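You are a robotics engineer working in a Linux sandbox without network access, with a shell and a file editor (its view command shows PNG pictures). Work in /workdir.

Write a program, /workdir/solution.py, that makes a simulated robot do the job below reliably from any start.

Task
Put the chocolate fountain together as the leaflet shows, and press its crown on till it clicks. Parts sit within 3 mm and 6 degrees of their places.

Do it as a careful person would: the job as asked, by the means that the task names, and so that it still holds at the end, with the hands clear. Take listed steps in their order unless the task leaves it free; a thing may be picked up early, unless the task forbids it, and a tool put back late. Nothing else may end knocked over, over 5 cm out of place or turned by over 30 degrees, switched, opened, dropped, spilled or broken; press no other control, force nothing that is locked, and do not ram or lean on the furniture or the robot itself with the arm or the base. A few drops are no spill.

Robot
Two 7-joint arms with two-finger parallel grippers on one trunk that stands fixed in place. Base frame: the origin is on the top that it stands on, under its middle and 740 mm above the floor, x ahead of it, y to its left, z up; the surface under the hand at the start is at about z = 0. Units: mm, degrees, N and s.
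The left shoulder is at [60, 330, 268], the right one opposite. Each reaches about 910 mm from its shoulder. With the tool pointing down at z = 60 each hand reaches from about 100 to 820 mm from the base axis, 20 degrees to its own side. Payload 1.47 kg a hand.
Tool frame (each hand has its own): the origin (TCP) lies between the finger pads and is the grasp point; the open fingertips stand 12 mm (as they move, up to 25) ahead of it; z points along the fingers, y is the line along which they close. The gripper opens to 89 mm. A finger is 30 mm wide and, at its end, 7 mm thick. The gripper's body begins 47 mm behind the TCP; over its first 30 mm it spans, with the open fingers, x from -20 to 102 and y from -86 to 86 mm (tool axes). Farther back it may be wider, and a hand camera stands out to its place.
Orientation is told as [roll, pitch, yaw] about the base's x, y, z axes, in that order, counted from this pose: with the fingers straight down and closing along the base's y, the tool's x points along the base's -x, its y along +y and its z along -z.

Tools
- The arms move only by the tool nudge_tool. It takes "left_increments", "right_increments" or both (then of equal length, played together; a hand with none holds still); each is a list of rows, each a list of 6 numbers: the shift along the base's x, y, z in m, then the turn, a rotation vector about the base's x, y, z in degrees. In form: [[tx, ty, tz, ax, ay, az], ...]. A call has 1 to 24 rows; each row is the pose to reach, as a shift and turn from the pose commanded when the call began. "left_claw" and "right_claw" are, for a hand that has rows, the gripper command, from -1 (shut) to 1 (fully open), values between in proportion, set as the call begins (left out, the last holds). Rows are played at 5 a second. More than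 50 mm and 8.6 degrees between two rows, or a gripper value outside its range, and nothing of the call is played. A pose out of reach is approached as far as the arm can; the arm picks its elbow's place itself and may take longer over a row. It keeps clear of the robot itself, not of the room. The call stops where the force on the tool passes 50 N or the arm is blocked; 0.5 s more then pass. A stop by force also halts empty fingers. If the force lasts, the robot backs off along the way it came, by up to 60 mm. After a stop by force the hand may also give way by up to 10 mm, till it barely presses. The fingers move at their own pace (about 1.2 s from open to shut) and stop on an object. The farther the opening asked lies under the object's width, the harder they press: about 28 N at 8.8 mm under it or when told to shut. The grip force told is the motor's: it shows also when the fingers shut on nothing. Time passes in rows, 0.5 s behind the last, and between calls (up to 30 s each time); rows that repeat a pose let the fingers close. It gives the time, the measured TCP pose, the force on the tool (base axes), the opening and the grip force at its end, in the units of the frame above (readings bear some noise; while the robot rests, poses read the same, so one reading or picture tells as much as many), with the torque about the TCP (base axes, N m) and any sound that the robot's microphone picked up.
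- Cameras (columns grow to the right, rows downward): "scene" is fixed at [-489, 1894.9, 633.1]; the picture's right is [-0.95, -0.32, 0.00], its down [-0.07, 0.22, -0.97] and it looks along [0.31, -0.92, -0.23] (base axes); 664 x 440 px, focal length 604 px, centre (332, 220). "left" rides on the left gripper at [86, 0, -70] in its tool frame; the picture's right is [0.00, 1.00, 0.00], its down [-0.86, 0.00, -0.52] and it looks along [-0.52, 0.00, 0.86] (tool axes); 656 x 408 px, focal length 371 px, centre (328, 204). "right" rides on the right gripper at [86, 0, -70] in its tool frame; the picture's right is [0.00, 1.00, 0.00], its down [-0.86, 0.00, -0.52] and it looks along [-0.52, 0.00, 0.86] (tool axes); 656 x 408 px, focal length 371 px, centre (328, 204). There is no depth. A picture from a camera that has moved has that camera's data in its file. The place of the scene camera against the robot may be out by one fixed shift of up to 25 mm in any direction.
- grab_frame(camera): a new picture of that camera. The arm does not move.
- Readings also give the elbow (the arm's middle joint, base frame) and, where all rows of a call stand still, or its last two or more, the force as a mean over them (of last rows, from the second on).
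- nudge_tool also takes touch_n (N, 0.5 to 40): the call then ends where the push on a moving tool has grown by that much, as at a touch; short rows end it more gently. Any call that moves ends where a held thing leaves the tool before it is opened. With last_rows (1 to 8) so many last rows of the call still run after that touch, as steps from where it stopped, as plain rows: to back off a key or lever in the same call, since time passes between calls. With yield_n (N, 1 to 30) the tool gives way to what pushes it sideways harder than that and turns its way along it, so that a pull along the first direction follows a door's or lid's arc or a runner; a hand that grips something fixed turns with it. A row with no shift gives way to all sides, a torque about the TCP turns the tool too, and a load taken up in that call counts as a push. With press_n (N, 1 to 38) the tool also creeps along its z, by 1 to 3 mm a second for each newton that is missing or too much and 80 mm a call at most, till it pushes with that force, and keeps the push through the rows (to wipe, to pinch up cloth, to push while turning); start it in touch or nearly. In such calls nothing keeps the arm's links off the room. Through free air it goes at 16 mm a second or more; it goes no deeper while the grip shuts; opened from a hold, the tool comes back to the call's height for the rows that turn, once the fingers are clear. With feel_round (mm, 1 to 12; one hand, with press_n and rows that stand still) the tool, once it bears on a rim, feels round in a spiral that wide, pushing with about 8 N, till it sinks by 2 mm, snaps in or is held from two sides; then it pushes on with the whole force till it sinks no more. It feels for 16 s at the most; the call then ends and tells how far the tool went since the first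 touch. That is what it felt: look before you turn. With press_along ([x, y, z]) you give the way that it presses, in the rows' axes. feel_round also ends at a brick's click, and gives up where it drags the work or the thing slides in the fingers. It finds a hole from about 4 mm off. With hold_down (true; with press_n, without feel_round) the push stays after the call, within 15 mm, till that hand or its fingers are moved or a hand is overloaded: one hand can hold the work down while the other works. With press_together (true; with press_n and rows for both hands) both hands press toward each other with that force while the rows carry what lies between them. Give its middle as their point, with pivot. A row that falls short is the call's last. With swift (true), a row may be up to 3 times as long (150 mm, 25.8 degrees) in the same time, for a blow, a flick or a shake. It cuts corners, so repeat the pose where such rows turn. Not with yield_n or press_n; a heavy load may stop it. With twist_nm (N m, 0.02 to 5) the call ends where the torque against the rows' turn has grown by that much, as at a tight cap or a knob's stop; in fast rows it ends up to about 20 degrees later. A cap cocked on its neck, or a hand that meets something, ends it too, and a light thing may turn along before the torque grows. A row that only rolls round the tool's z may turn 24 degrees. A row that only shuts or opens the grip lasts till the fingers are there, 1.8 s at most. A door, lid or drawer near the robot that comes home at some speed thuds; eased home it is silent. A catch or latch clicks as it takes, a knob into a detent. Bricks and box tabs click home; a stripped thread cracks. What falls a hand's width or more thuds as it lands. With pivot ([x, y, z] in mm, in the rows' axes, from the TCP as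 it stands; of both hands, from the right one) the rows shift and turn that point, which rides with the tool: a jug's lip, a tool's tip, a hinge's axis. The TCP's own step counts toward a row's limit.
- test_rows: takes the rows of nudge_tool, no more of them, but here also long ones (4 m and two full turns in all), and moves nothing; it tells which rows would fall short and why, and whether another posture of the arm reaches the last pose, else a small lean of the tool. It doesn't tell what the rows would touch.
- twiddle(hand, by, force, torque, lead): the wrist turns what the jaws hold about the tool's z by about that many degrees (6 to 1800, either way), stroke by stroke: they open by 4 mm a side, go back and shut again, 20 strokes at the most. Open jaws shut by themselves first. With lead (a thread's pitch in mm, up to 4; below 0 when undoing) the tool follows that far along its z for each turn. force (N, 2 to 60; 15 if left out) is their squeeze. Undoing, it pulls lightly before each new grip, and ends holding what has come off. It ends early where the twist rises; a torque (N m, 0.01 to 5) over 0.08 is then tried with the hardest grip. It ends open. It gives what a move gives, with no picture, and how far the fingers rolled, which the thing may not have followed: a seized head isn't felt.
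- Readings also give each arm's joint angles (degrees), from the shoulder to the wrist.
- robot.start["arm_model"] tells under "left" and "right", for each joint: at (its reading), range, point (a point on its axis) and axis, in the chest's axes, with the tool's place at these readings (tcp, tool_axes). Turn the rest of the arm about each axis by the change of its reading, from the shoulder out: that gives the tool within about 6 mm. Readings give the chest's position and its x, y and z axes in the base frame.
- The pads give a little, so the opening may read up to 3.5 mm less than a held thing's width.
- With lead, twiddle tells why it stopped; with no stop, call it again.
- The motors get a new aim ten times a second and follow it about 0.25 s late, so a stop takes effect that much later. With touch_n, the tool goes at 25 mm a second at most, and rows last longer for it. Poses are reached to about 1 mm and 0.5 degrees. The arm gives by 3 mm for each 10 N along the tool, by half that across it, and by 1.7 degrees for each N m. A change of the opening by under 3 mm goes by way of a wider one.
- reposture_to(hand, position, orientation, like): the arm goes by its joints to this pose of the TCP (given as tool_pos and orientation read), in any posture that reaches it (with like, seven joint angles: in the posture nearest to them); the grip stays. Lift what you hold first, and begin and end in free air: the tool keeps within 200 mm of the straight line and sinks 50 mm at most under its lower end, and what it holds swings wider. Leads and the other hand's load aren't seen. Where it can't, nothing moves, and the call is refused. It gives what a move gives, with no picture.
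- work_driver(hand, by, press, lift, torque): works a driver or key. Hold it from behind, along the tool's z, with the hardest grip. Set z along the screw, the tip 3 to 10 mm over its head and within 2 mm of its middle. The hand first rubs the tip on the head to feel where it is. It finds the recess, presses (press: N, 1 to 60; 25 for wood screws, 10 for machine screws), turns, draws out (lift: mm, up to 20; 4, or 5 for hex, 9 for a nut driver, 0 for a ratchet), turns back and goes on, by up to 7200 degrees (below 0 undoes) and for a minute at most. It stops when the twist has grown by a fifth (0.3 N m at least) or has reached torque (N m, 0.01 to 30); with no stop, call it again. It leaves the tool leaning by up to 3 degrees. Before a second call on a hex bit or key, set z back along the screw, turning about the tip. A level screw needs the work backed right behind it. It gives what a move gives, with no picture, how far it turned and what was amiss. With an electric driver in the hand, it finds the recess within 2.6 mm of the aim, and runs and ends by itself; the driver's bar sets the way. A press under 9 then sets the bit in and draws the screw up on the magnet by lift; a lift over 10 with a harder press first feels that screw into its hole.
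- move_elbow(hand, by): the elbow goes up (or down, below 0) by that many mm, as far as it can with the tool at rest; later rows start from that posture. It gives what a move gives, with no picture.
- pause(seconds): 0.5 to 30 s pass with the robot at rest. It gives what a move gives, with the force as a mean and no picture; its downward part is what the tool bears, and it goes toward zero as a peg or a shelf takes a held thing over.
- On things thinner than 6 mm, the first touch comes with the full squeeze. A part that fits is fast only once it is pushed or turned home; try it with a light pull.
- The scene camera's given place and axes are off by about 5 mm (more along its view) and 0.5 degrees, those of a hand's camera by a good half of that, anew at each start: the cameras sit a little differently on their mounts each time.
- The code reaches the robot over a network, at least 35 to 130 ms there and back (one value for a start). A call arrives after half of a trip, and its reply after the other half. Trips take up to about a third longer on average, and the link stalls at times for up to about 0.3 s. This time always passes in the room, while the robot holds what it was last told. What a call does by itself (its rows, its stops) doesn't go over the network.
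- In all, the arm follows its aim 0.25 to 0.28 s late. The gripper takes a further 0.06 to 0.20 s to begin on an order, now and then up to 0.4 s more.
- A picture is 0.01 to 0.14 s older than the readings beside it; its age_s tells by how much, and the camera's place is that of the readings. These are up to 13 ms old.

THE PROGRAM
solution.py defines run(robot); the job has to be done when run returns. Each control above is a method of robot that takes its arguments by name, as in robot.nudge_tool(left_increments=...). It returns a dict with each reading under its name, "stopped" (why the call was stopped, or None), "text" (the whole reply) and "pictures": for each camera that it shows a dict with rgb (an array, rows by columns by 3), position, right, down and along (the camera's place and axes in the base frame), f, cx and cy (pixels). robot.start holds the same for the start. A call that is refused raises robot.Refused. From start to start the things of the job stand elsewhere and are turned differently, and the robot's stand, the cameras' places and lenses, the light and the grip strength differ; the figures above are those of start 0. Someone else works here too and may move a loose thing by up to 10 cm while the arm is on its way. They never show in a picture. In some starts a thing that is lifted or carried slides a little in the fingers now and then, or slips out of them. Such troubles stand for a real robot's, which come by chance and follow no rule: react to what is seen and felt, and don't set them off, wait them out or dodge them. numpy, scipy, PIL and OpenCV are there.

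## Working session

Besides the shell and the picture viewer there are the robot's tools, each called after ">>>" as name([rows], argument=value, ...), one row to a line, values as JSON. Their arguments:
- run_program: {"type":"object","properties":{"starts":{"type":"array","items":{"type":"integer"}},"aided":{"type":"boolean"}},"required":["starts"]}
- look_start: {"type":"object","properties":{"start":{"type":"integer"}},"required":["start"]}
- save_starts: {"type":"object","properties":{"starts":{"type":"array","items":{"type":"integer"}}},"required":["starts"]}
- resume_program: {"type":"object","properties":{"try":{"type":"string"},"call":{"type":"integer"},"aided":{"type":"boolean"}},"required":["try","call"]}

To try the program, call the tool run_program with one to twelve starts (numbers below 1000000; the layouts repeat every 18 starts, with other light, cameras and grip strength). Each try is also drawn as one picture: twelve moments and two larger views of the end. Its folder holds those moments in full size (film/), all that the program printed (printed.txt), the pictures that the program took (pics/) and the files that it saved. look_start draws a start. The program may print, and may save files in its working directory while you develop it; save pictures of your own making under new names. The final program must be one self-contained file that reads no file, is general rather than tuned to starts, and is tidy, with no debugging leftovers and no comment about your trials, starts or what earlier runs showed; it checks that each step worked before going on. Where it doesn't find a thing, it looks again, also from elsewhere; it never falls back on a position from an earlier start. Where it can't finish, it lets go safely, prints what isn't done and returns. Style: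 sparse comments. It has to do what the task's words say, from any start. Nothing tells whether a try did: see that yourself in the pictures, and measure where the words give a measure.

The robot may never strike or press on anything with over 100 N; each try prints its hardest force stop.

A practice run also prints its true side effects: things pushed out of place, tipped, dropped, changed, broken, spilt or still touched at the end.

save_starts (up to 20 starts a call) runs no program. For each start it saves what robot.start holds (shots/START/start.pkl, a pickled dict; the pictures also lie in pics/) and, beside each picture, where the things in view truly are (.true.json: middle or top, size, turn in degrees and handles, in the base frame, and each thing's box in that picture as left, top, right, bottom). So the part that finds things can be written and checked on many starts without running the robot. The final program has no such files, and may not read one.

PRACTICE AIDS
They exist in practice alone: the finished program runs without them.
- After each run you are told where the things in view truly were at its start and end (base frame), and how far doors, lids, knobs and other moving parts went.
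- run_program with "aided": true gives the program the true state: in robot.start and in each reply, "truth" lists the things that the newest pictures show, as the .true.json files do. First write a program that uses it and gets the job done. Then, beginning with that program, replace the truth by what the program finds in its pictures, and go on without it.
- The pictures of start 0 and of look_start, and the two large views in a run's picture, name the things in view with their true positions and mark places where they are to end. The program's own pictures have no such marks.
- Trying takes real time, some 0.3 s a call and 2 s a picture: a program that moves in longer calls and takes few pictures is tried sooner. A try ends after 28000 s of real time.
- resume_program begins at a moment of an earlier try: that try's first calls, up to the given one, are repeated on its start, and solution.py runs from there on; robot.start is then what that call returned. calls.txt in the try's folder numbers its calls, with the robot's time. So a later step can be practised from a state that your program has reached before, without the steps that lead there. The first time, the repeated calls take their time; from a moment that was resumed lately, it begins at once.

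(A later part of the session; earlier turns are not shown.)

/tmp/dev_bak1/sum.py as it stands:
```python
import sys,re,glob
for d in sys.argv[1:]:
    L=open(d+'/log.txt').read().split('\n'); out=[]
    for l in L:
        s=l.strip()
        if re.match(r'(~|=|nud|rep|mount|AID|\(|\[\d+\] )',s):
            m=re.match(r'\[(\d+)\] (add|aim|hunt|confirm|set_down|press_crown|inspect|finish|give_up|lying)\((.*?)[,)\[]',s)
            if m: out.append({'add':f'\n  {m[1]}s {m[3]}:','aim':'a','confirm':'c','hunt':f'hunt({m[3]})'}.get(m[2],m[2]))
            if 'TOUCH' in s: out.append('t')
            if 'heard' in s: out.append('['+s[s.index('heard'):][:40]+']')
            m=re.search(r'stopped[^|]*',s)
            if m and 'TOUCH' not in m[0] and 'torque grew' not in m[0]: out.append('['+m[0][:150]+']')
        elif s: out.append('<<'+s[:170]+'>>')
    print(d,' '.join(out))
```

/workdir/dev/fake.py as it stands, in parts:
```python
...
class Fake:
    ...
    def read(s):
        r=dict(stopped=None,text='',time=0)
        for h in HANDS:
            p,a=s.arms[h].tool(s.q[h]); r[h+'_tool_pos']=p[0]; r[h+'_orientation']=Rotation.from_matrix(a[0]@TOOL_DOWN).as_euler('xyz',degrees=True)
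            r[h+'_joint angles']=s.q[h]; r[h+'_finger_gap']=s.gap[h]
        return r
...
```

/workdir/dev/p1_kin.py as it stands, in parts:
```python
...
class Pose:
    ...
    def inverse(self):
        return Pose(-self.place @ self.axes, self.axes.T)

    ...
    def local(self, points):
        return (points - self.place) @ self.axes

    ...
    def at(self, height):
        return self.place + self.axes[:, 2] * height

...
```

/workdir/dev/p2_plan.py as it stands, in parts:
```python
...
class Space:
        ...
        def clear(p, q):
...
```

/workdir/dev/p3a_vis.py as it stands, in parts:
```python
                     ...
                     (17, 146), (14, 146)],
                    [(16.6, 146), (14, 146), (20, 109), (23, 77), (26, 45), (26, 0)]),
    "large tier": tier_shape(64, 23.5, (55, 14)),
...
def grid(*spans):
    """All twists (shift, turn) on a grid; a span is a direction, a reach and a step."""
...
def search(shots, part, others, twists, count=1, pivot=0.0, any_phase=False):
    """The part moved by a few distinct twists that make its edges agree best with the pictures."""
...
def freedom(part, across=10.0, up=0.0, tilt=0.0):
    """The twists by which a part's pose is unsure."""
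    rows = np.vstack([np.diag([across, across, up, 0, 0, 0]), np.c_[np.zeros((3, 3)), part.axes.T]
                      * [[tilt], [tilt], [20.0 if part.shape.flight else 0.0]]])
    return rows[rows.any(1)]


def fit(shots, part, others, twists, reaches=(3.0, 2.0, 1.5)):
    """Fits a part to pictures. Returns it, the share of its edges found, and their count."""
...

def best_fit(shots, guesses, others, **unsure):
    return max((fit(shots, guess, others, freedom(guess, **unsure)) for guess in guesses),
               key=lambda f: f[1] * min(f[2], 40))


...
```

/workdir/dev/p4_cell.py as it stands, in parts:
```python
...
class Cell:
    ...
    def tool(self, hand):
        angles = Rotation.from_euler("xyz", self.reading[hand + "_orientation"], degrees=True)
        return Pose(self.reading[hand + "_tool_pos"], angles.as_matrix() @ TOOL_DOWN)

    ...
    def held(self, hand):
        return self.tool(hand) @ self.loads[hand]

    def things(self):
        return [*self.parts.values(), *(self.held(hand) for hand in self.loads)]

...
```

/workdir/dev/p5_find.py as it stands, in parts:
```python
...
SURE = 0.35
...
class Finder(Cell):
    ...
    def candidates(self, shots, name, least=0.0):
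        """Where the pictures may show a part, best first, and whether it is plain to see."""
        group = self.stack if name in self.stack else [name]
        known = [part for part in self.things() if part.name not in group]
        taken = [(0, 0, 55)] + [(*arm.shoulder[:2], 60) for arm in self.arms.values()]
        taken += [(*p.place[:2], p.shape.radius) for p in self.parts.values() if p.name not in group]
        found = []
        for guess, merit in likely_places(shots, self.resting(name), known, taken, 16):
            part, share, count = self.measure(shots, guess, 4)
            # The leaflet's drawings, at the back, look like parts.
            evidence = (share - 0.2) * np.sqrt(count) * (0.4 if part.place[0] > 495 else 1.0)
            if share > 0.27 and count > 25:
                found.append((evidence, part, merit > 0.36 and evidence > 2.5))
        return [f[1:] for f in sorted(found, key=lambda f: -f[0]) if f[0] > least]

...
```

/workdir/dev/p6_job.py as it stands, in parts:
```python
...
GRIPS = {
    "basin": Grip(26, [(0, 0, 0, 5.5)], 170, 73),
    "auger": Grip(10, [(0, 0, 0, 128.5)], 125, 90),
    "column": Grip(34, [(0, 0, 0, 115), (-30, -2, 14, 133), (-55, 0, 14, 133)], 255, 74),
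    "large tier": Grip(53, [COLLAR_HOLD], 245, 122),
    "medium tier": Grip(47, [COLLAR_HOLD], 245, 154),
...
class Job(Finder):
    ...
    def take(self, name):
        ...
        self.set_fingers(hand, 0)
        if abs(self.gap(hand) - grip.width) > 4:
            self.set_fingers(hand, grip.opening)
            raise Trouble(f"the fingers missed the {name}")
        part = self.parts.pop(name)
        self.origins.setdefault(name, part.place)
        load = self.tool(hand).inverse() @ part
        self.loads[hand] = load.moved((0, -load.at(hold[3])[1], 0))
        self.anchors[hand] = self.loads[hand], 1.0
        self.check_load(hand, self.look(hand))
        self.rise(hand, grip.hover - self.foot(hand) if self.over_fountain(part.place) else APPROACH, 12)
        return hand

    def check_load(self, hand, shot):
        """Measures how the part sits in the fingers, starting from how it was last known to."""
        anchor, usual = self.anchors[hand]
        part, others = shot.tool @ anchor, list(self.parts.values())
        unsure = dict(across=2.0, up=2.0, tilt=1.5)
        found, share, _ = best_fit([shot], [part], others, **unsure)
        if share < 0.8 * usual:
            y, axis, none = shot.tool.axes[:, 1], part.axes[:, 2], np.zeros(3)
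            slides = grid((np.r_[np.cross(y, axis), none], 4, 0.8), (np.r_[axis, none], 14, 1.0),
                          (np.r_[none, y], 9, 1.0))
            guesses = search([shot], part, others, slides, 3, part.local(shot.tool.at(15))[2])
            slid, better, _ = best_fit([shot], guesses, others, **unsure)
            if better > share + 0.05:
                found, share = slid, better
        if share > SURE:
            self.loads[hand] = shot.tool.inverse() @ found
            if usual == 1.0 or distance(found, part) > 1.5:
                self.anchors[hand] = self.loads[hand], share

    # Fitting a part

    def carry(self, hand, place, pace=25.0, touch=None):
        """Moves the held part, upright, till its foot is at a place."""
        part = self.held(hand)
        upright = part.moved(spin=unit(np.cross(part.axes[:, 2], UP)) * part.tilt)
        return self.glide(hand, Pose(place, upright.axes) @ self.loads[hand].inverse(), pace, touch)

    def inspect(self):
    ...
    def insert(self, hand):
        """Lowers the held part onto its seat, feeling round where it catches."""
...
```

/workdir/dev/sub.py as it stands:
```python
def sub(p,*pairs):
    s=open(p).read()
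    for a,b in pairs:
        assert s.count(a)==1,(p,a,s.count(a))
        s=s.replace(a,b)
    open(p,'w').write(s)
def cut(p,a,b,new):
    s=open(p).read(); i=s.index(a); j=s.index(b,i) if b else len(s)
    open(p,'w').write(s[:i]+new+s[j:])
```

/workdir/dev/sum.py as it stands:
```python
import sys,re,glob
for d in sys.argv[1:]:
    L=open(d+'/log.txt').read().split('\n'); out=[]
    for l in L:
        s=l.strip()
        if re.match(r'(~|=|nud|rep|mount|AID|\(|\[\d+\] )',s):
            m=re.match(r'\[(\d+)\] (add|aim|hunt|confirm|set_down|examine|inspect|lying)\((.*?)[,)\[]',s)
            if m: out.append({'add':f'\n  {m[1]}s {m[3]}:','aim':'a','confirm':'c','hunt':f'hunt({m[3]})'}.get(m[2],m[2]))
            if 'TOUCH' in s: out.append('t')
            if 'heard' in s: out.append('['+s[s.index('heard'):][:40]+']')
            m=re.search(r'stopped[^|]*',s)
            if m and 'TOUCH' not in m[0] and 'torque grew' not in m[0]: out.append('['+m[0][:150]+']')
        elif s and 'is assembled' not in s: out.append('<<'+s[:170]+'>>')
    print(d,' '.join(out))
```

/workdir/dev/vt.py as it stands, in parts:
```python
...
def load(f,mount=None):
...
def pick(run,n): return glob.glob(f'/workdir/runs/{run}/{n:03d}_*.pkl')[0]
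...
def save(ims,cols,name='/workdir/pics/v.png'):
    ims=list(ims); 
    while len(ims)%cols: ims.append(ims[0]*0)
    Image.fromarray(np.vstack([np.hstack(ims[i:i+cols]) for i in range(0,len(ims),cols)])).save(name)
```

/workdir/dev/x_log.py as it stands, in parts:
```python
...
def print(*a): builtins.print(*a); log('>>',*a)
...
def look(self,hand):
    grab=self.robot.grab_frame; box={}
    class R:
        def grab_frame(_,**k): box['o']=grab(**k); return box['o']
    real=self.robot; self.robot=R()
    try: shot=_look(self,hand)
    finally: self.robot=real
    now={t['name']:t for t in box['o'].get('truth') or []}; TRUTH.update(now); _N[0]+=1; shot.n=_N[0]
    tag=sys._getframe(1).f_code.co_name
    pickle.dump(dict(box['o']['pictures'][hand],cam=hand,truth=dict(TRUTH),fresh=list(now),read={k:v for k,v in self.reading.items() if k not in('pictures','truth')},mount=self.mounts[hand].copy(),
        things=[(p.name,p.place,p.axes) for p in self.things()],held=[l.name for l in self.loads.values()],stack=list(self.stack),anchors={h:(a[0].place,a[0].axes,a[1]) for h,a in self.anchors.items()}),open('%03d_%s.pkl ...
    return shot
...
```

>>> run_program(starts=[0,11,1,2,3,12,14,15], aided=true)

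```text
start 0: the program ran to its end; ended at 1272 s after 977 calls; force stops 0; side effects: none; picture: runs/018_start0/film.png
truly, at the start (base frame, mm): fountain base middle [275.0, -73.0, 45.0], turned -136.0 degrees; fountain basin middle [385.0, 190.0, 23.0], turned 90.0 degrees; auger middle [253.0, 110.0, 81.0], turned 90.0 degrees; fountain column middle [168.0, 302.0, 73.0], turned -125.0 degrees; large tier middle [403.0, -320.0, 23.0], turned 90.0 degrees; medium tier middle [277.0, -417.0, 23.0], turned 90.0 degrees; small tier middle [76.0, -130.0, 19.0], turned 7.0 degrees; fountain crown middle [248.0, -533.0, 14.0], turned 54.0 degrees; fountain leaflet middle [610.0, -97.0, 133.0], turned -88.0 degrees; orange t-shirt middle [618.0, -503.0, 36.0]; tier tray middle [345.0, -365.0, 6.0], turned -90.0 degrees; basin tray middle [345.0, 185.0, 12.0], turned -90.0 degrees; green t-shirt middle [612.0, 317.0, 32.0]
truly, at the end (base frame, mm): fountain base middle [275.0, -73.0, 45.0], turned -136.0 degrees; fountain basin middle [275.0, -73.0, 75.0], turned 60.0 degrees; auger middle [254.0, -73.0, 150.0], turned 45.0 degrees; fountain column middle [293.0, -60.0, 137.0], turned -87.0 degrees; large tier middle [403.0, -320.0, 23.0], turned 90.0 degrees; medium tier middle [277.0, -417.0, 23.0], turned 90.0 degrees; small tier middle [76.0, -130.0, 19.0], turned 7.0 degrees; fountain crown middle [248.0, -533.0, 14.0], turned 54.0 degrees; basin tray middle [345.0, 185.0, 12.0], turned -90.0 degrees; fountain leaflet middle [610.0, -97.0, 133.0], turned -88.0 degrees; tier tray middle [345.0, -365.0, 6.0], turned -90.0 degrees
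Trying again: the column does not go on.
Trying again: the column does not go on.
Trying again: the column does not go on.
Trying again: the column does not go on.
Trying again: the column has moved.
Trying again: the column does not go on.
Trying again: the column does not go on.
Trying again: the column does not go on.
Trying again: the fingers missed the column.
Trying again: the column does not go on.
Trying again: the column is not seen on its seat.
Not done, since the column is nowhere to be seen. Not fitted: column, large tier, medium tier, small tier, crown.

start 11: the program ran to its end; ended at 393 s after 228 calls; force stops 0; side effects: none; picture: runs/018_start11/film.png
truly, at the start (base frame, mm): fountain base middle [170.0, -5.0, 45.0], turned 139.0 degrees; fountain basin middle [321.0, 276.0, 23.0], turned 95.0 degrees; auger middle [196.0, 186.0, 81.0], turned 95.0 degrees; fountain column middle [204.0, 447.0, 73.0], turned 7.0 degrees; large tier middle [353.0, -220.0, 23.0], turned 90.0 degrees; medium tier middle [227.0, -317.0, 23.0], turned 90.0 degrees; small tier middle [215.0, -195.0, 23.0], turned 90.0 degrees; fountain crown middle [92.0, -189.0, 14.0], turned -75.0 degrees; orange t-shirt middle [568.0, -403.0, 36.0]; fountain leaflet middle [560.0, 27.0, 133.0], turned -90.0 degrees; tier tray middle [295.0, -265.0, 6.0], turned -90.0 degrees; basin tray middle [282.0, 268.0, 12.0], turned -85.0 degrees
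truly, at the end (base frame, mm): fountain base middle [170.0, -5.0, 45.0], turned 139.0 degrees; fountain basin middle [170.0, -6.0, 75.0], turned -25.0 degrees; auger middle [170.0, -6.0, 147.0], turned 52.0 degrees; fountain column middle [169.0, -6.0, 133.0], turned -53.0 degrees; large tier middle [169.0, -7.0, 109.0], turned 105.0 degrees; medium tier middle [169.0, -6.0, 141.0], turned -150.0 degrees; small tier middle [169.0, -6.0, 171.0], turned -176.0 degrees; fountain crown middle [169.0, -6.0, 210.0], turned -105.0 degrees; tier tray middle [295.0, -265.0, 6.0], turned -90.0 degrees; orange t-shirt middle [568.0, -403.0, 36.0]; fountain leaflet middle [560.0, 27.0, 133.0], turned -90.0 degrees; basin tray middle [282.0, 268.0, 12.0], turned -85.0 degrees
Trying again: the small tier slipped out of the fingers.
The fountain is assembled and its crown has clicked.

start 1: the program ran to its end; ended at 352 s after 221 calls; force stops 0; side effects: none; picture: runs/018_start1/film.png
truly, at the start (base frame, mm): fountain base middle [311.0, 64.0, 45.0], turned 15.0 degrees; fountain basin middle [355.0, 315.0, 23.0], turned 88.0 degrees; auger middle [221.0, 240.0, 81.0], turned 88.0 degrees; fountain column middle [232.0, 498.0, 73.0], turned -15.0 degrees; large tier middle [403.0, -170.0, 23.0], turned 90.0 degrees; medium tier middle [277.0, -267.0, 23.0], turned 90.0 degrees; small tier middle [265.0, -145.0, 23.0], turned 90.0 degrees; fountain crown middle [409.0, -405.0, 14.0], turned 65.0 degrees; fountain leaflet middle [603.0, 85.0, 133.0], turned -92.0 degrees; basin tray middle [315.0, 312.0, 12.0], turned -92.0 degrees; tier tray middle [345.0, -215.0, 6.0], turned -90.0 degrees; green t-shirt middle [612.0, 467.0, 32.0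]
truly, at the end (base frame, mm): fountain base middle [311.0, 64.0, 45.0], turned 15.0 degrees; fountain basin middle [310.0, 64.0, 75.0], turned 73.0 degrees; auger middle [310.0, 64.0, 147.0], turned 17.0 degrees; fountain column middle [310.0, 64.0, 133.0], turned -92.0 degrees; large tier middle [310.0, 64.0, 109.0], turned 117.0 degrees; medium tier middle [311.0, 64.0, 141.0], turned 177.0 degrees; small tier middle [310.0, 64.0, 171.0], turned 124.0 degrees; fountain crown middle [310.0, 64.0, 210.0], turned 116.0 degrees; basin tray middle [315.0, 312.0, 12.0], turned -92.0 degrees; green t-shirt middle [612.0, 467.0, 32.0]; tier tray middle [345.0, -215.0, 6.0], turned -90.0 degrees; fountain leaflet middle [603.0, 85.0, 133.0], turned -92.0 degrees
The fountain is assembled and its crown has clicked.

start 2: the program ran to its end; ended at 331 s after 203 calls; force stops 0; side effects: none; picture: runs/018_start2/film.png
truly, at the start (base frame, mm): fountain base middle [237.0, 11.0, 45.0], turned 8.0 degrees; fountain basin middle [354.0, 283.0, 23.0], turned 100.0 degrees; auger middle [237.0, 182.0, 81.0], turned 100.0 degrees; fountain column middle [178.0, 408.0, 73.0], turned 45.0 degrees; large tier middle [403.0, -220.0, 23.0], turned 90.0 degrees; medium tier middle [277.0, -317.0, 23.0], turned 90.0 degrees; small tier middle [265.0, -195.0, 23.0], turned 90.0 degrees; fountain crown middle [379.0, -345.0, 18.0], turned 49.0 degrees; fountain leaflet middle [611.0, 40.0, 133.0], turned -88.0 degrees; tier tray middle [345.0, -265.0, 6.0], turned -90.0 degrees; basin tray middle [316.0, 271.0, 12.0], turned -80.0 degrees; orange t-shirt middle [618.0, -403.0, 36.0]
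truly, at the end (base frame, mm): fountain base middle [237.0, 11.0, 45.0], turned 8.0 degrees; fountain basin middle [237.0, 11.0, 75.0], turned 40.0 degrees; auger middle [237.0, 11.0, 147.0], turned 10.0 degrees; fountain column middle [238.0, 10.0, 133.0], turned -1.0 degrees; large tier middle [238.0, 10.0, 109.0], turned 105.0 degrees; medium tier middle [238.0, 10.0, 141.0], turned -180.0 degrees; small tier middle [238.0, 9.0, 171.0], turned 135.0 degrees; fountain crown middle [238.0, 10.0, 210.0], turned 79.0 degrees; tier tray middle [345.0, -265.0, 6.0], turned -90.0 degrees
The fountain is assembled and its crown has clicked.

start 3: the program ran to its end; ended at 332 s after 205 calls; force stops 0; side effects: none; picture: runs/018_start3/film.png
truly, at the start (base frame, mm): fountain base middle [340.0, 16.0, 45.0], turned 21.0 degrees; fountain basin middle [375.0, 272.0, 23.0], turned -85.0 degrees; auger middle [253.0, 210.0, 81.0], turned 90.0 degrees; large tier middle [403.0, -220.0, 23.0], turned 90.0 degrees; medium tier middle [277.0, -317.0, 23.0], turned 90.0 degrees; small tier middle [265.0, -195.0, 23.0], turned 90.0 degrees; fountain crown middle [336.0, -461.0, 14.0], turned -164.0 degrees; tier tray middle [345.0, -265.0, 6.0], turned -90.0 degrees; basin tray middle [345.0, 285.0, 12.0], turned -90.0 degrees; fountain leaflet middle [603.0, -55.0, 133.0], turned -89.0 degrees
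truly, at the end (base frame, mm): fountain base middle [340.0, 16.0, 45.0], turned 21.0 degrees; fountain basin middle [339.0, 17.0, 75.0], turned -160.0 degrees; auger middle [339.0, 16.0, 147.0], turned 23.0 degrees; fountain column middle [340.0, 16.0, 133.0], turned 96.0 degrees; large tier middle [339.0, 16.0, 109.0], turned 119.0 degrees; medium tier middle [340.0, 16.0, 141.0], turned 180.0 degrees; small tier middle [340.0, 16.0, 171.0], turned 150.0 degrees; fountain crown middle [340.0, 16.0, 210.0], turned -104.0 degrees; basin tray middle [345.0, 285.0, 12.0], turned -90.0 degrees; green t-shirt middle [611.0, 417.0, 32.0]; tier tray middle [345.0, -265.0, 6.0], turned -90.0 degrees; fountain leaflet middle [603.0, -55.0, 133.0], turned -89.0 degrees
The fountain is assembled and its crown has clicked.

start 12: the program ran to its end; ended at 650 s after 483 calls; force stops 0; side effects: none; picture: runs/018_start12/film.png
truly, at the start (base frame, mm): fountain base middle [178.0, 132.0, 45.0], turned 70.0 degrees; fountain basin middle [317.0, 360.0, 23.0], turned -89.0 degrees; auger middle [196.0, 298.0, 81.0], turned 93.0 degrees; fountain column middle [173.0, 394.0, 77.0], turned -59.0 degrees; large tier middle [353.0, -120.0, 23.0], turned 90.0 degrees; medium tier middle [227.0, -217.0, 23.0], turned 90.0 degrees; small tier middle [215.0, -95.0, 23.0], turned 90.0 degrees; fountain crown middle [333.0, 97.0, 14.0], turned 2.0 degrees; fountain leaflet middle [561.0, 103.0, 133.0], turned -92.0 degrees; tier tray middle [295.0, -165.0, 6.0], turned -90.0 degrees; green t-shirt middle [562.0, 517.0, 32.0]; basin tray middle [285.0, 377.0, 12.0], turned -87.0 degrees; orange t-shirt middle [568.0, -303.0, 36.0]
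truly, at the end (base frame, mm): fountain basin middle [178.0, 132.0, 75.0], turned 165.0 degrees; auger middle [178.0, 131.0, 147.0], turned 70.0 degrees; fountain column middle [177.0, 131.0, 133.0], turned -107.0 degrees; large tier middle [178.0, 132.0, 109.0], turned 165.0 degrees; medium tier middle [178.0, 131.0, 141.0], turned -165.0 degrees; small tier middle [178.0, 131.0, 171.0], turned 45.0 degrees; fountain crown middle [177.0, 131.0, 210.0], turned -58.0 degrees; fountain leaflet middle [561.0, 103.0, 133.0], turned -92.0 degrees; tier tray middle [295.0, -165.0, 6.0], turned -90.0 degrees; orange t-shirt middle [568.0, -303.0, 36.0]
truly, parts that move: second window sash turns from 0 (shut) to 80 (open) degrees: 0 at the start, 0 to 0 on the way, 0 at the end
Trying again: the column does not go on.
Trying again: the column does not go on.
Trying again: the column does not go on.
The fountain is assembled and its crown has clicked.

start 14: the program ran to its end; ended at 367 s after 216 calls; force stops 0; side effects: none; picture: runs/018_start14/film.png
truly, at the start (base frame, mm): fountain base middle [346.0, -26.0, 45.0], turned -113.0 degrees; fountain basin middle [385.0, 240.0, 23.0], turned 90.0 degrees; auger middle [253.0, 160.0, 81.0], turned 90.0 degrees; fountain column middle [164.0, 247.0, 73.0], turned -178.0 degrees; large tier middle [403.0, -270.0, 23.0], turned 90.0 degrees; medium tier middle [277.0, -367.0, 23.0], turned 90.0 degrees; small tier middle [139.0, -65.0, 19.0], turned 41.0 degrees; fountain crown middle [455.0, -485.0, 14.0], turned -96.0 degrees; fountain leaflet middle [599.0, 18.0, 133.0], turned -89.0 degrees; basin tray middle [345.0, 235.0, 12.0], turned -90.0 degrees; green t-shirt middle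 [611.0, 367.0, 32.0]; tier tray middle [345.0, -315.0, 6.0], turned -90.0 degrees
truly, at the end (base frame, mm): fountain base middle [346.0, -26.0, 45.0], turned -113.0 degrees; fountain basin middle [346.0, -27.0, 75.0], turned 105.0 degrees; auger middle [346.0, -26.0, 147.0], turned 68.0 degrees; fountain column middle [346.0, -27.0, 133.0], turned -118.0 degrees; large tier middle [346.0, -27.0, 109.0], turned 120.0 degrees; medium tier middle [346.0, -27.0, 141.0], turned 179.0 degrees; small tier middle [346.0, -27.0, 171.0], turned 86.0 degrees; fountain crown middle [346.0, -27.0, 210.0], turned -50.0 degrees; tier tray middle [345.0, -315.0, 6.0], turned -90.0 degrees; basin tray middle [345.0, 235.0, 12.0], turned -90.0 degrees; green t-shirt middle [611.0, 367.0, 32.0]; orange t-shirt middle [618.0, -453.0, 36.0]; fountain leaflet middle [599.0, 18.0, 133.0], turned -89.0 degrees
Trying again: the medium tier slipped out of the fingers.
The fountain is assembled and its crown has clicked.

start 15: the program ran to its end; ended at 355 s after 206 calls; force stops 0; side effects: none; picture: runs/018_start15/film.png
truly, at the start (base frame, mm): fountain base middle [403.0, 120.0, 45.0], turned 173.0 degrees; fountain basin middle [350.0, 402.0, 23.0], turned 87.0 degrees; auger middle [215.0, 329.0, 81.0], turned 87.0 degrees; fountain column middle [200.0, 403.0, 77.0], turned 173.0 degrees; large tier middle [403.0, -120.0, 23.0], turned 90.0 degrees; medium tier middle [277.0, -217.0, 23.0], turned 90.0 degrees; small tier middle [128.0, 37.0, 19.0], turned 95.0 degrees; fountain crown middle [95.0, -165.0, 14.0], turned -119.0 degrees; fountain leaflet middle [615.0, 101.0, 133.0], turned -90.0 degrees; tier tray middle [345.0, -165.0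, 6.0], turned -90.0 degrees; basin tray middle [310.0, 399.0, 12.0], turned -93.0 degrees
truly, at the end (base frame, mm): fountain base middle [403.0, 120.0, 45.0], turned 173.0 degrees; fountain basin middle [404.0, 120.0, 75.0], turned 87.0 degrees; auger middle [404.0, 120.0, 147.0], turned 83.0 degrees; fountain column middle [404.0, 119.0, 133.0], turned -158.0 degrees; large tier middle [403.0, 119.0, 109.0], turned 135.0 degrees; medium tier middle [404.0, 119.0, 141.0], turned 180.0 degrees; small tier middle [403.0, 119.0, 171.0], turned 20.0 degrees; fountain crown middle [404.0, 119.0, 210.0], turned -30.0 degrees; fountain leaflet middle [615.0, 101.0, 133.0], turned -90.0 degrees
The fountain is assembled and its crown has clicked.
```

```bash
cd /workdir && python dev/sum.py runs/018_start{1,2,3,11,14,15,12} | tr '\n' ' ' | sed 's/runs/\nruns/g' | cut -c1-900; echo; grep -A50 "add(column" runs/018_start0/log.txt | sed -n 17,50p | cut -c1-200; grep -A50 "add(column" runs/018_start12/log.txt | sed -n 17,40p | cut -c1-200
```

```text
runs/018_start1 hunt(column) c hunt(auger) c hunt(crown) c    48s basin: inspect a t t t t t    105s auger: a t    143s column: a t    186s large tier: a t    233s medium tier: a t    271s small tier: a t    309s crown: a t t [heard: snap] <<cpu 53>> 
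runs/018_start2 hunt(column) c hunt(auger) c hunt(crown)    42s basin: inspect a t    97s auger: a t    136s column: a t    178s large tier: a t    221s medium tier: a t    259s small tier: a t    293s crown: a t [heard: snap] <<cpu 49>> 
runs/018_start3 hunt(column) c hunt(auger) c hunt(crown) c    48s basin: inspect a t    96s auger: a t t    136s column: a t    185s large tier: a t    226s medium tier: a t    264s small tier: a t    299s crown: a t [heard: snap] <<cpu 52>> 
runs/018_start11 hunt(column) c hunt(auger) c hunt(crown)    42s basin: inspect a t t    106s auger: a t t    153s column: a t    195s large tier: a t    241s medium tier: <<REFUSED it found no way there; nothing moved>> a t    282s small tier: [stopped in row 8 (right hand): the held thing left the tool] <<>> Trying again: the small tier slipped out of the fingers.>>    304s small tier: hunt(small tier) a t    346s crown: a t [heard: snap] <<cpu 55>> 
runs/018_start14 hunt(column) c hunt(auger) c hunt(crown)    40s basin: inspect a t    91s auger: a t t    134s column: a t    177s large tier: a t    221s medium tier: [stopped in row 7 (right hand): the held thing left the tool] <<>> Trying again: the medium tier slipped out of the fingers.>>    242s medium tier: hunt(medium tier) a t    282s small tier: a t    323s crown: a t [heard: snap] <<cpu 51>> 
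runs/018_start15 hunt(column) c hunt(auger) c hunt(crown)    42s basin: inspect a t t    98s auger: a t t    147s column: a t    194s large tier: a t    236s medium tier: a t    273s small tier: a t    310s crown: a t [heard: snap] <<cpu 51>> 
runs/018_start12 hunt(column) c hunt(auger) c hunt(crown)    47s basin: inspect a t    100s auger: a t    144s column: a t t t t t t t a t t t t t t t a t t t t t t t t t t t t t t <<>> Trying again: the column does not go on.>>    268s column: a t t t t t t t a t t t t t t t a t t t t t t t t t t t t t t <<>> Trying again: the column does not go on.>>    368s column: a t t t t t t t a t t t t t t t a t t t t t t t t t t t t t t <<>> Trying again: the column does not go on.>>    467s column: a t t    492s large tier: a t    540s medium tier: a t    577s small tier: a t    615s crown: a t [heard: snap] <<cpu 53>> 

    ~check_load #34 column[168.7, 304.1, -1.0]t0.4 share 0.63 n 226 err [ 0.3  0.6 -1. ] tilt 0 yaw -125.0
    ~check_load #34 column[155.3, 307.3, -0.9]t5.3 share 0.72 n 148 err [-6.3  2.2 -1.3] tilt 0 yaw -125.0
    nud l [176.7, 301.5, 218.0] [0.4, 55.0, -14.5] F [0.2, -0.6, -0.6] gap 34.1  foot [156.4 307.7  79. ]   
  [164] bring(left)
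    [164] park(right,.,.)
      rep r [394.7, -282.3, 246.7] [0.2, -25.0, 120.1] F [0.0, 0.2, 0.5] gap 89.0 [52, -26, -51, 131, 3, 77, 66]    
    rep l [280.2, 2.6, 456.0] [-0.5, 49.6, 44.7] F [0.8, 0.2, -1.4] gap 33.3 [110, -38, -56, 109, 18, 82, -79] foot [275.   -3.5 315.6]   
    rep l [280.1, -67.7, 395.0] [-0.1, 50.0, 45.0] F [0.2, 0.9, -2.1] gap 33.3 [123, -32, -67, 113, 21, 71, -84] foot [273.7 -74.  254.6]   
  [170] insert(left)
    [170] aim(left)
      ~check_load #35 column[274.1, -74.8, 254.6]t0.5 share 0.73 n 138 err [-4.8 -6.2 -2.5] tilt 5 yaw -65.0
      ~sight #35 basin[272.0, -73.8, 56.0]t0.0 share 0.41 n 68 err [-3.  -0.8 -0.5] tilt 0 yaw 60.0
      nud l [278.4, -68.0, 386.1] [0.4, 49.5, 45.7] F [-0.3, -0.9, -1.1] gap 33.3  foot [272.7 -73.7 245.6]   
      ~check_load #36 column[272.6, -73.7, 245.7]t0.1 share 0.74 n 136 err [-4.3 -4.8 -2.3] tilt 6 yaw -65.0
      ~sight #36 basin[273.7, -73.4, 56.0]t0.0 share 0.39 n 64 err [-1.3 -0.4 -0.5] tilt 0 yaw 60.0
    nud l [278.7, -68.1, 359.6] [0.1, 49.6, 45.4] F [0.1, 0.1, -0.1] gap 33.3  foot [273.1 -74.3 219.2]  stopped in row 9 (left hand): TOUCH 
    nud l [278.2, -66.9, 362.2] [0.2, 49.6, 45.5] F [-0.1, 0.3, -1.1] gap 33.3  foot [272.5 -73.  221.8]   
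    nud l [279.2, -67.8, 362.6] [0.9, 49.4, 46.0] F [0.9, 0.4, -2.0] gap 33.3  foot [273.  -72.8 222.2]   
    nud l [279.7, -68.2, 359.9] [0.8, 49.4, 46.0] F [0.4, -0.3, 1.2] gap 33.3  foot [273.7 -73.3 219.5]  stopped in row 3 (left hand): TOUCH 
    nud l [278.2, -68.1, 362.4] [0.9, 49.4, 46.0] F [-0.4, 0.8, -1.8] gap 33.3  foot [272.  -73.1 222. ]   
    nud l [281.2, -67.2, 363.0] [-0.2, 49.2, 45.2] F [-0.7, 0.1, -1.4] gap 33.3  foot [276.6 -73.1 222.5]   
    nud l [281.5, -68.1, 360.1] [-0.2, 49.2, 45.2] F [-0.4, -0.4, 0.9] gap 33.3  foot [276.9 -74.  219.6]  stopped in row 3 (left hand): TOUCH 
    nud l [281.4, -67.5, 362.6] [-0.2, 49.2, 45.2] F [-1.0, 0.3, -2.1] gap 33.3  foot [276.8 -73.4 222.1]   
    nud l [279.9, -66.4, 363.0] [0.2, 49.6, 45.5] F [0.7, 0.5, -1.1] gap 33.3  foot [274.2 -72.5 222.6]   
    nud l [281.1, -66.3, 360.0] [0.2, 49.6, 45.5] F [-0.2, -0.7, 0.5] gap 33.3  foot [275.4 -72.4 219.6]  stopped in row 3 (left hand): TOUCH 
    nud l [280.7, -66.1, 362.6] [0.2, 49.6, 45.5] F [0.0, -0.5, -0.8] gap 33.3  foot [275.  -72.2 222.2]   
    nud l [278.8, -66.9, 363.4] [0.2, 49.6, 45.5] F [0.5, -1.5, -1.7] gap 33.3  foot [273.1 -73.  223. ]   
    nud l [278.0, -68.0, 359.6] [0.1, 49.6, 45.4] F [0.4, -0.8, 1.0] gap 33.3  foot [272.4 -74.2 219.2]  stopped in row 3 (left hand): TOUCH 
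    nud l [278.0, -67.3, 362.4] [0.2, 49.6, 45.5] F [0.4, -0.2, -1.0] gap 33.3  foot [272.3 -73.4 222. ]   
    nud l [279.0, -68.0, 362.0] [0.9, 49.3, 46.0] F [0.5, -0.4, -0.2] gap 33.3  foot [273.  -72.8 221.5]   
    nud l [279.1, -68.6, 359.7] [0.9, 49.4, 46.0] F [-0.4, 0.4, 0.3] gap 33.3  foot [272.9 -73.6 219.3]  stopped in row 3 (left hand): TOUCH 
    nud l [278.8, -68.1, 362.4] [0.9, 49.4, 46.0] F [-0.6, 0.9, -1.7] gap 33.3  foot [272.6 -73.1 222. ]   
    nud l [280.0, -68.9, 362.8] [0.2, 49.6, 45.5] F [-0.4, 0.0, -1.8] gap 33.3  foot [274.3 -75.  222.4]   
    nud l [279.7, -67.9, 359.8] [0.1, 49.7, 45.4] F [-0.1, -0.5, 0.0] gap 33.3  foot [273.9 -74.3 219.4]  stopped in row 4 (left hand): TOUCH 
    ~check_load #33 column[173.4, 393.8, 3.2]t0.4 share 0.73 n 185 err [-0.1 -0.4 -0.8] tilt 0 yaw -59.0
    ~check_load #33 column[167.0, 380.7, 3.8]t5.8 share 0.87 n 95 err [-3.3 -6.9 -0.6] tilt 0 yaw -59.0
    nud l [176.1, 399.6, 220.3] [0.1, 55.0, 60.2] F [-1.1, 1.0, -1.3] gap 33.8  foot [165.6 380.9  83. ]   
  [162] bring(left)
    [162] park(right,.,.)
      rep r [348.0, -38.8, 246.7] [-0.2, -25.1, 135.1] F [-0.1, -1.0, -1.2] gap 35.4 [37, -9, -4, 126, 25, 71, 68]    
    rep l [218.6, 395.0, 294.8] [-27.1, 52.9, 33.6] F [-0.9, 0.0, -0.4] gap 33.8 [32, -53, -64, 134, 3, 111, -136] foot [236.6 353.8 163.3]   
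    rep l [186.0, 135.7, 394.1] [0.1, 49.2, 15.2] F [-0.3, 0.3, -0.6] gap 33.8 [73, -33, -37, 123, 24, 111, -116] foot [178.9 133.5 255.3]   
  [168] insert(left)
    [168] aim(left)
      ~check_load #34 column[181.0, 132.5, 255.2]t1.0 share 0.79 n 132 err [-6.1 -3.  -1.9] tilt 6 yaw -103.0
      ~sight #34 basin[179.3, 133.8, 56.0]t0.0 share 0.35 n 66 err [ 1.3  1.8 -0.5] tilt 0 yaw 165.0
      nud l [186.2, 134.6, 383.7] [0.9, 50.0, 15.8] F [0.9, 0.0, -1.4] gap 33.8  foot [179.  132.  244.8]   
      ~check_load #35 column[179.2, 131.9, 244.8]t0.2 share 0.80 n 131 err [-5.9 -2.9 -2.2] tilt 5 yaw -104.0
      ~sight #35 basin[180.7, 137.3, 56.0]t0.0 share 0.31 n 43 err [ 2.7  5.3 -0.5] tilt 0 yaw 165.0
      ~look_on #36 basin[179.7, 130.1, 56.0]t0.0 share 0.63 n 152 err [ 1.7 -1.9 -0.5] tilt 0 yaw 165.0
    nud l [186.2, 134.8, 358.6] [0.9, 50.1, 15.7] F [-0.2, -0.6, 0.9] gap 33.8  foot [179.  132.  219.7]  stopped in row 8 (left hand): TOUCH 
    nud l [186.1, 135.2, 362.3] [0.9, 50.0, 15.7] F [-0.6, -0.1, -1.0] gap 33.8  foot [179.1 132.5 223.4]   
    nud l [186.9, 135.7, 362.1] [0.9, 50.0, 15.8] F [-0.5, -0.1, -1.2] gap 33.8  foot [179.9 133.  223.2]   
    nud l [186.1, 136.3, 358.5] [0.9, 50.0, 15.7] F [-0.5, -1.0, -0.4] gap 33.8  foot [179.1 133.6 219.6]  stopped in row 3 (left hand): TOUCH 
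    nud l [185.8, 136.5, 361.6] [0.9, 50.0, 15.7] F [0.1, -0.1, -1.2] gap 33.8  foot [178.8 133.8 222.7]   
    nud l [187.8, 135.4, 361.4] [1.9, 49.8, 16.6] F [0.2, -0.6, -1.2] gap 33.8  foot [180.8 134.3 222.5]   
    nud l [188.4, 136.3, 359.0] [1.9, 49.9, 16.5] F [-0.3, -0.7, 0.9] gap 33.8  foot [181.2 135.2 220.1]  stopped in row 3 (left hand): TOUCH 
    nud l [188.8, 136.0, 363.0] [1.9, 49.8, 16.5] F [-0.2, 0.5, -0.5] gap 33.8  foot [181.8 134.9 224.1]   
```

```bash
cd /workdir && cat > dev/u1.py <<'E'
exec(open('/workdir/dev/vt.py').read())
ims=[]
for r,n in (('018_start0',34),('018_start0',35),('018_start12',35),('018_start12',36)):
    s=load(pick(r,n)); ims.append(s.rgb)
save(ims,2)
E
python dev/u1.py
```

```text
(no output)
```

View /workdir/pics/v.png

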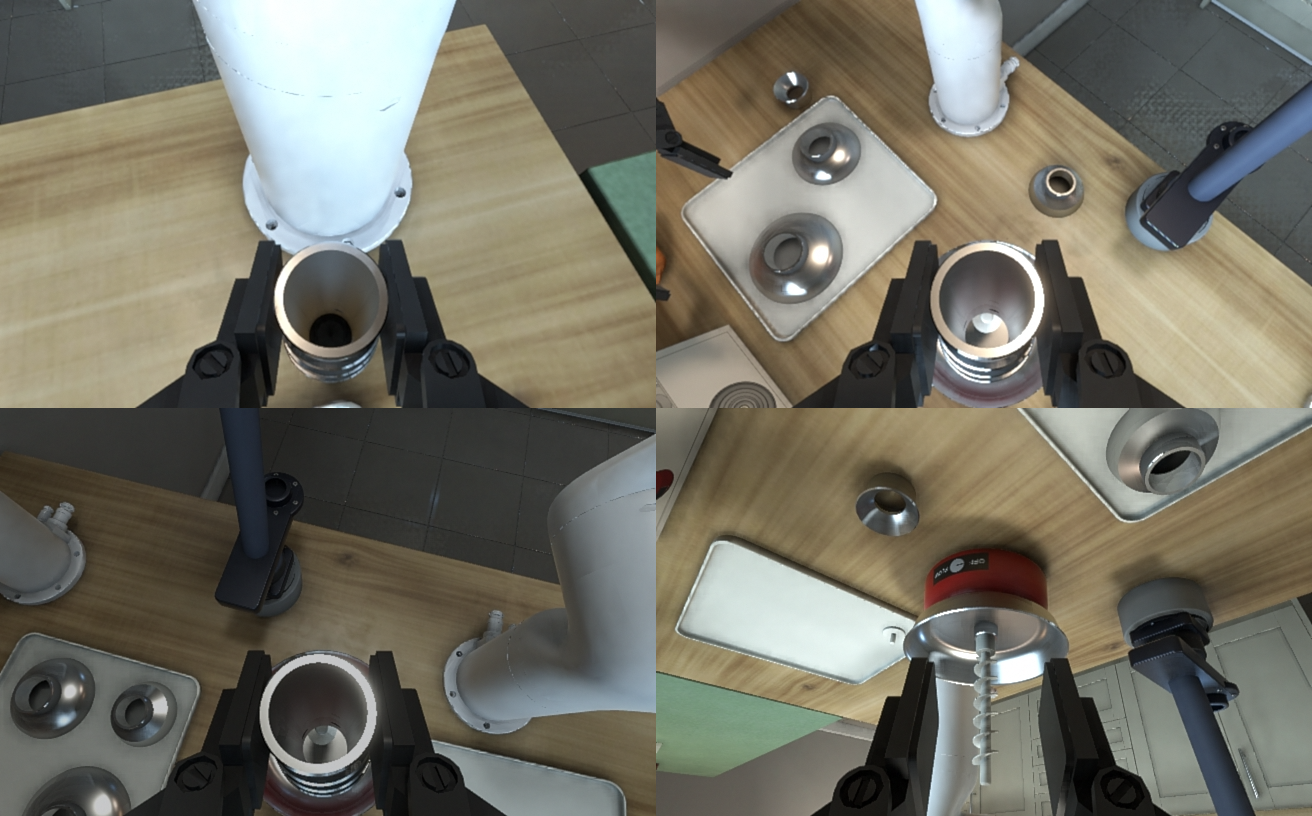

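```bash
cd /workdir && python - <<'E'
import sys; sys.path.insert(0,'dev')
from sub import *
sub('dev/p3a_vis.py',("(23, 77), (26, 45), (26, 0)]),","(23, 77), (26, 45), (26, 0), (14, 0)]),"),
('''def best_fit(shots, guesses, others, **unsure):
    return max((fit(shots, guess, others, freedom(guess, **unsure)) for guess in guesses),
               key=lambda f: f[1] * min(f[2], 40))
''','''def evidence(result):
    """How many more of a fit's edge points were found than chance would give."""
    return (result[1] - 0.2) * result[2]


def best_fit(shots, guesses, others, **unsure):
    return max((fit(shots, guess, others, freedom(guess, **unsure)) for guess in guesses), key=evidence)
'''))
sub('dev/p5_find.py',("evidence = (share","weight = (share"),("found.append((evidence, part, merit > 0.36 and evidence > 2.5))","found.append((weight, part, merit > 0.36 and weight > 2.5))"))
cut('dev/p6_job.py','    def check_load','    # Fitting a part','''    def check_load(self, hand, shot):
        """Measures how the part sits in the fingers, starting from how it was last known to."""
        part, others = shot.tool @ self.anchors[hand], list(self.parts.values())
        y, axis, none = shot.tool.axes[:, 1], part.axes[:, 2], np.zeros(3)
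        slides = grid((np.r_[np.cross(y, axis), none], 4, 0.8), (np.r_[axis, none], 14, 1.0),
                      (np.r_[none, y], 9, 1.0))
        guesses = search([shot], part, others, slides, 4, part.local(shot.tool.at(15))[2])
        firm, slid = (best_fit([shot], poses, others, across=2.0, up=2.0, tilt=1.5)
                      for poses in ([part], guesses))
        found, share, _ = slid if evidence(slid) > 1.2 * evidence(firm) else firm
        if share > SURE:
            self.loads[hand] = shot.tool.inverse() @ found
            if np.linalg.norm(found.place - part.place) > 3:
                self.anchors[hand] = self.loads[hand]

''')
sub('dev/p6_job.py',("self.anchors[hand] = self.loads[hand], 1.0","self.anchors[hand] = self.loads[hand]"))
sub('dev/x_log.py',("(a[0].place,a[0].axes,a[1])","(a.place,a.axes,0)"))
E
cat > dev/u4.py <<'E'
exec(open('/workdir/dev/vt.py').read())
import collections
res=collections.defaultdict(list)
_bf=best_fit; B=[]
def best_fit(*a,**k):
    o=_bf(*a,**k); B.append(o); return o
for d in sorted(glob.glob('/workdir/runs/01[3458]_start*')):
    if d.endswith(('015_start11','014_start11')): continue
    anchor={}
    for f in sorted(glob.glob(d+'/*_take.pkl')+glob.glob(d+'/*_aim.pkl')):
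        r=pickle.load(open(f,'rb'))
        if not r['held'] or r['held'][0] not in ''.join(r['fresh']): continue
        name=r['held'][0]; h=r['cam']
        if abs(r['read'][h+'_finger_gap']-GRIPS[name].width)>4: continue
        s=load(f); j=Job(s.cell.robot); j.reading=r['read']; j.parts={n:p for n,p in s.things.items() if n!=name}
        if f.endswith('take.pkl'): anchor[name]=s.tool.inverse()@s.things[name]; cnt=0
        cnt+=1
        if name not in anchor or cnt>3: continue
        j.anchors[h]=j.loads[h]=anchor[name]; B.clear(); j.check_load(h,s); p=j.held(h); t=s.raw[name]
        e=p.middle-t['centre']; lean=np.degrees(np.arccos(-j.loads[h].axes[2,2]))
        ratio=evidence(B[1])/evidence(B[0])
        res[name+('%.0f'%(round(lean/10)*10) if name=='column' else '')].append((np.linalg.norm(e[:2]),e[2],p.tilt-t['tilt'],ratio,B[0][1]))
        if np.linalg.norm(e[:2])>2 or ratio>1.2: print(f[14:],name,e,'tilt %.1f'%p.tilt,t['tilt'],'ratio %.2f'%ratio,'%.2f %d %.2f %d'%(*B[0][1:],*B[1][1:]))
for n,v in res.items(): v=np.array(v); print(n,len(v),'mean',v.mean(0),'max',np.abs(v).max(0),'minshare %.2f'%v[:,4].min())
E
python dev/u4.py
```

```text
013_start13/028_take.pkl basin [ 0.44 -0.09  0.36] tilt 0.7 0 ratio 1.79 0.39 208 0.56 202
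013_start13/029_aim.pkl basin [ 0.35  0.34 -0.41] tilt 2.0 2 ratio 2.00 0.41 208 0.62 203
013_start13/078_take.pkl crown [-0.02  0.43  1.  ] tilt 0.3 0 ratio 1.20 0.75 142 0.82 154
013_start4/017_aim.pkl basin [ 0.4   0.32 -0.11] tilt 1.2 1 ratio 1.28 0.51 223 0.65 195
013_start4/034_aim.pkl column [ 0.83  1.1  -1.32] tilt 0.6 0 ratio 1.33 0.44 381 0.52 376
013_start4/035_aim.pkl column [ 0.28  0.86 -1.07] tilt 0.6 0 ratio 1.32 0.45 375 0.52 374
013_start5/016_take.pkl basin [ 0.2   0.14 -0.11] tilt 0.2 0 ratio 4.37 0.32 215 0.73 213
013_start5/017_aim.pkl basin [-0.53 -0.47 -0.13] tilt 0.8 1 ratio 3.86 0.34 213 0.74 216
013_start5/026_aim.pkl auger [-1.93 -1.51  1.02] tilt 0.3 0 ratio 1.01 0.57 226 0.58 224
014_start0/017_take.pkl basin [-0.37  0.08 -0.58] tilt 0.4 0 ratio 1.73 0.52 310 0.74 321
015_start0/017_take.pkl basin [ 0.02  0.03 -0.41] tilt 0.3 0 ratio 1.55 0.58 305 0.76 317
015_start10/082_aim.pkl crown [-1.33  1.23 -1.02] tilt 1.0 4 ratio 1.21 0.55 132 0.64 129
015_start6/028_aim.pkl auger [-1.71 -2.02  2.79] tilt 1.8 1 ratio 1.07 0.62 214 0.64 214
015_start6/029_aim.pkl auger [-1.83 -0.89  2.62] tilt 0.1 1 ratio 1.12 0.59 216 0.64 213
015_start6/061_aim.pkl large tier [0.43 0.59 0.64] tilt 0.8 0 ratio 1.31 0.50 429 0.60 424
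015_start6/089_take.pkl crown [ 0.13 -0.04  1.19] tilt 0.3 0 ratio 1.24 0.67 136 0.73 148
015_start6/091_aim.pkl crown [0.24 0.22 1.29] tilt 1.6 2 ratio 1.22 0.59 136 0.65 143
015_start8/066_aim.pkl crown [ 0.23  0.63 -0.61] tilt 1.3 1 ratio 1.20 0.60 159 0.69 154
015_start9/019_aim.pkl basin [ 0.26  0.74 -0.4 ] tilt 0.3 0 ratio 85.20 0.21 190 0.73 221
018_start0/057_take.pkl column [-7.86  2.51 -5.41] tilt 8.6 15 ratio 8.42 0.27 251 0.62 332
018_start0/058_aim.pkl column [-6.89 -6.95 -3.84] tilt 0.1 6 ratio 6.24 0.28 250 0.59 328
018_start0/060_aim.pkl column [-6.96 -6.04 -4.14] tilt 0.3 6 ratio 9.19 0.26 250 0.58 331
018_start0/093_take.pkl column [4.34 1.02 0.03] tilt 0.3 14 ratio 0.40 0.33 252 0.30 134
018_start0/094_aim.pkl column [2.93 4.21 0.43] tilt 0.5 14 ratio 0.36 0.31 248 0.25 186
018_start0/096_aim.pkl column [2.29 2.84 0.28] tilt 0.4 15 ratio 0.07 0.31 250 0.21 132
018_start1/063_aim.pkl small tier [0.41 0.59 0.82] tilt 4.0 4 ratio 5.42 0.28 410 0.70 373
018_start1/064_aim.pkl small tier [ 0.28 -0.57  0.34] tilt 0.1 0 ratio 4.96 0.30 407 0.74 374
018_start1/072_aim.pkl crown [-0.97 -0.94 -1.47] tilt 1.4 5 ratio 1.66 0.42 141 0.57 141
018_start1/073_aim.pkl crown [-0.38 -0.71 -1.29] tilt 0.5 5 ratio 2.98 0.31 143 0.54 140
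018_start12/083_aim.pkl crown [ 0.89 -0.97 -3.14] tilt 4.5 0 ratio 1.28 0.61 150 0.70 159
018_start2/065_take.pkl crown [ 0.17 -0.73  0.85] tilt 1.6 0 ratio 1.22 0.68 142 0.79 141
018_start2/066_aim.pkl crown [-0.02  1.17 -2.53] tilt 6.3 2 ratio 1.31 0.46 142 0.54 143
basin 38 mean [  0.49  -0.08   0.21 -18.87   0.63] max [  1.43   2.51   1.64 828.43   0.84] minshare 0.17
auger 38 mean [1.25 1.06 0.1  1.02 0.54] max [2.64 2.79 0.9  1.13 0.63] minshare 0.47
column30 26 mean [0.71 0.04 0.19 1.02 0.61] max [1.44 1.42 1.14 1.33 0.73] minshare 0.44
large tier 36 mean [0.47 0.47 0.23 1.01 0.66] max [1.5  1.19 0.84 1.31 0.79] minshare 0.50
medium tier 31 mean [0.39 0.2  0.17 1.   0.71] max [1.04 1.06 0.63 1.03 0.8 ] minshare 0.64
small tier 33 mean [0.47 0.58 0.16 1.25 0.7 ] max [0.97 1.57 0.51 5.42 0.8 ] minshare 0.28
crown 34 mean [ 0.64 -0.4   0.12  1.18  0.65] max [1.81 3.14 4.51 2.98 0.88] minshare 0.31
column0 8 mean [ 0.45 -0.08  0.13  1.    0.66] max [0.76 0.58 0.46 1.01 0.7 ] minshare 0.59
column60 8 mean [ 3.72 -2.15 -2.11  3.58  0.52] max [9.79 5.41 6.39 9.19 0.79] minshare 0.26
column50 7 mean [ 2.3  -0.72 -6.17  0.72  0.54] max [ 5.13  1.59 14.56  1.12  0.74] minshare 0.31
```

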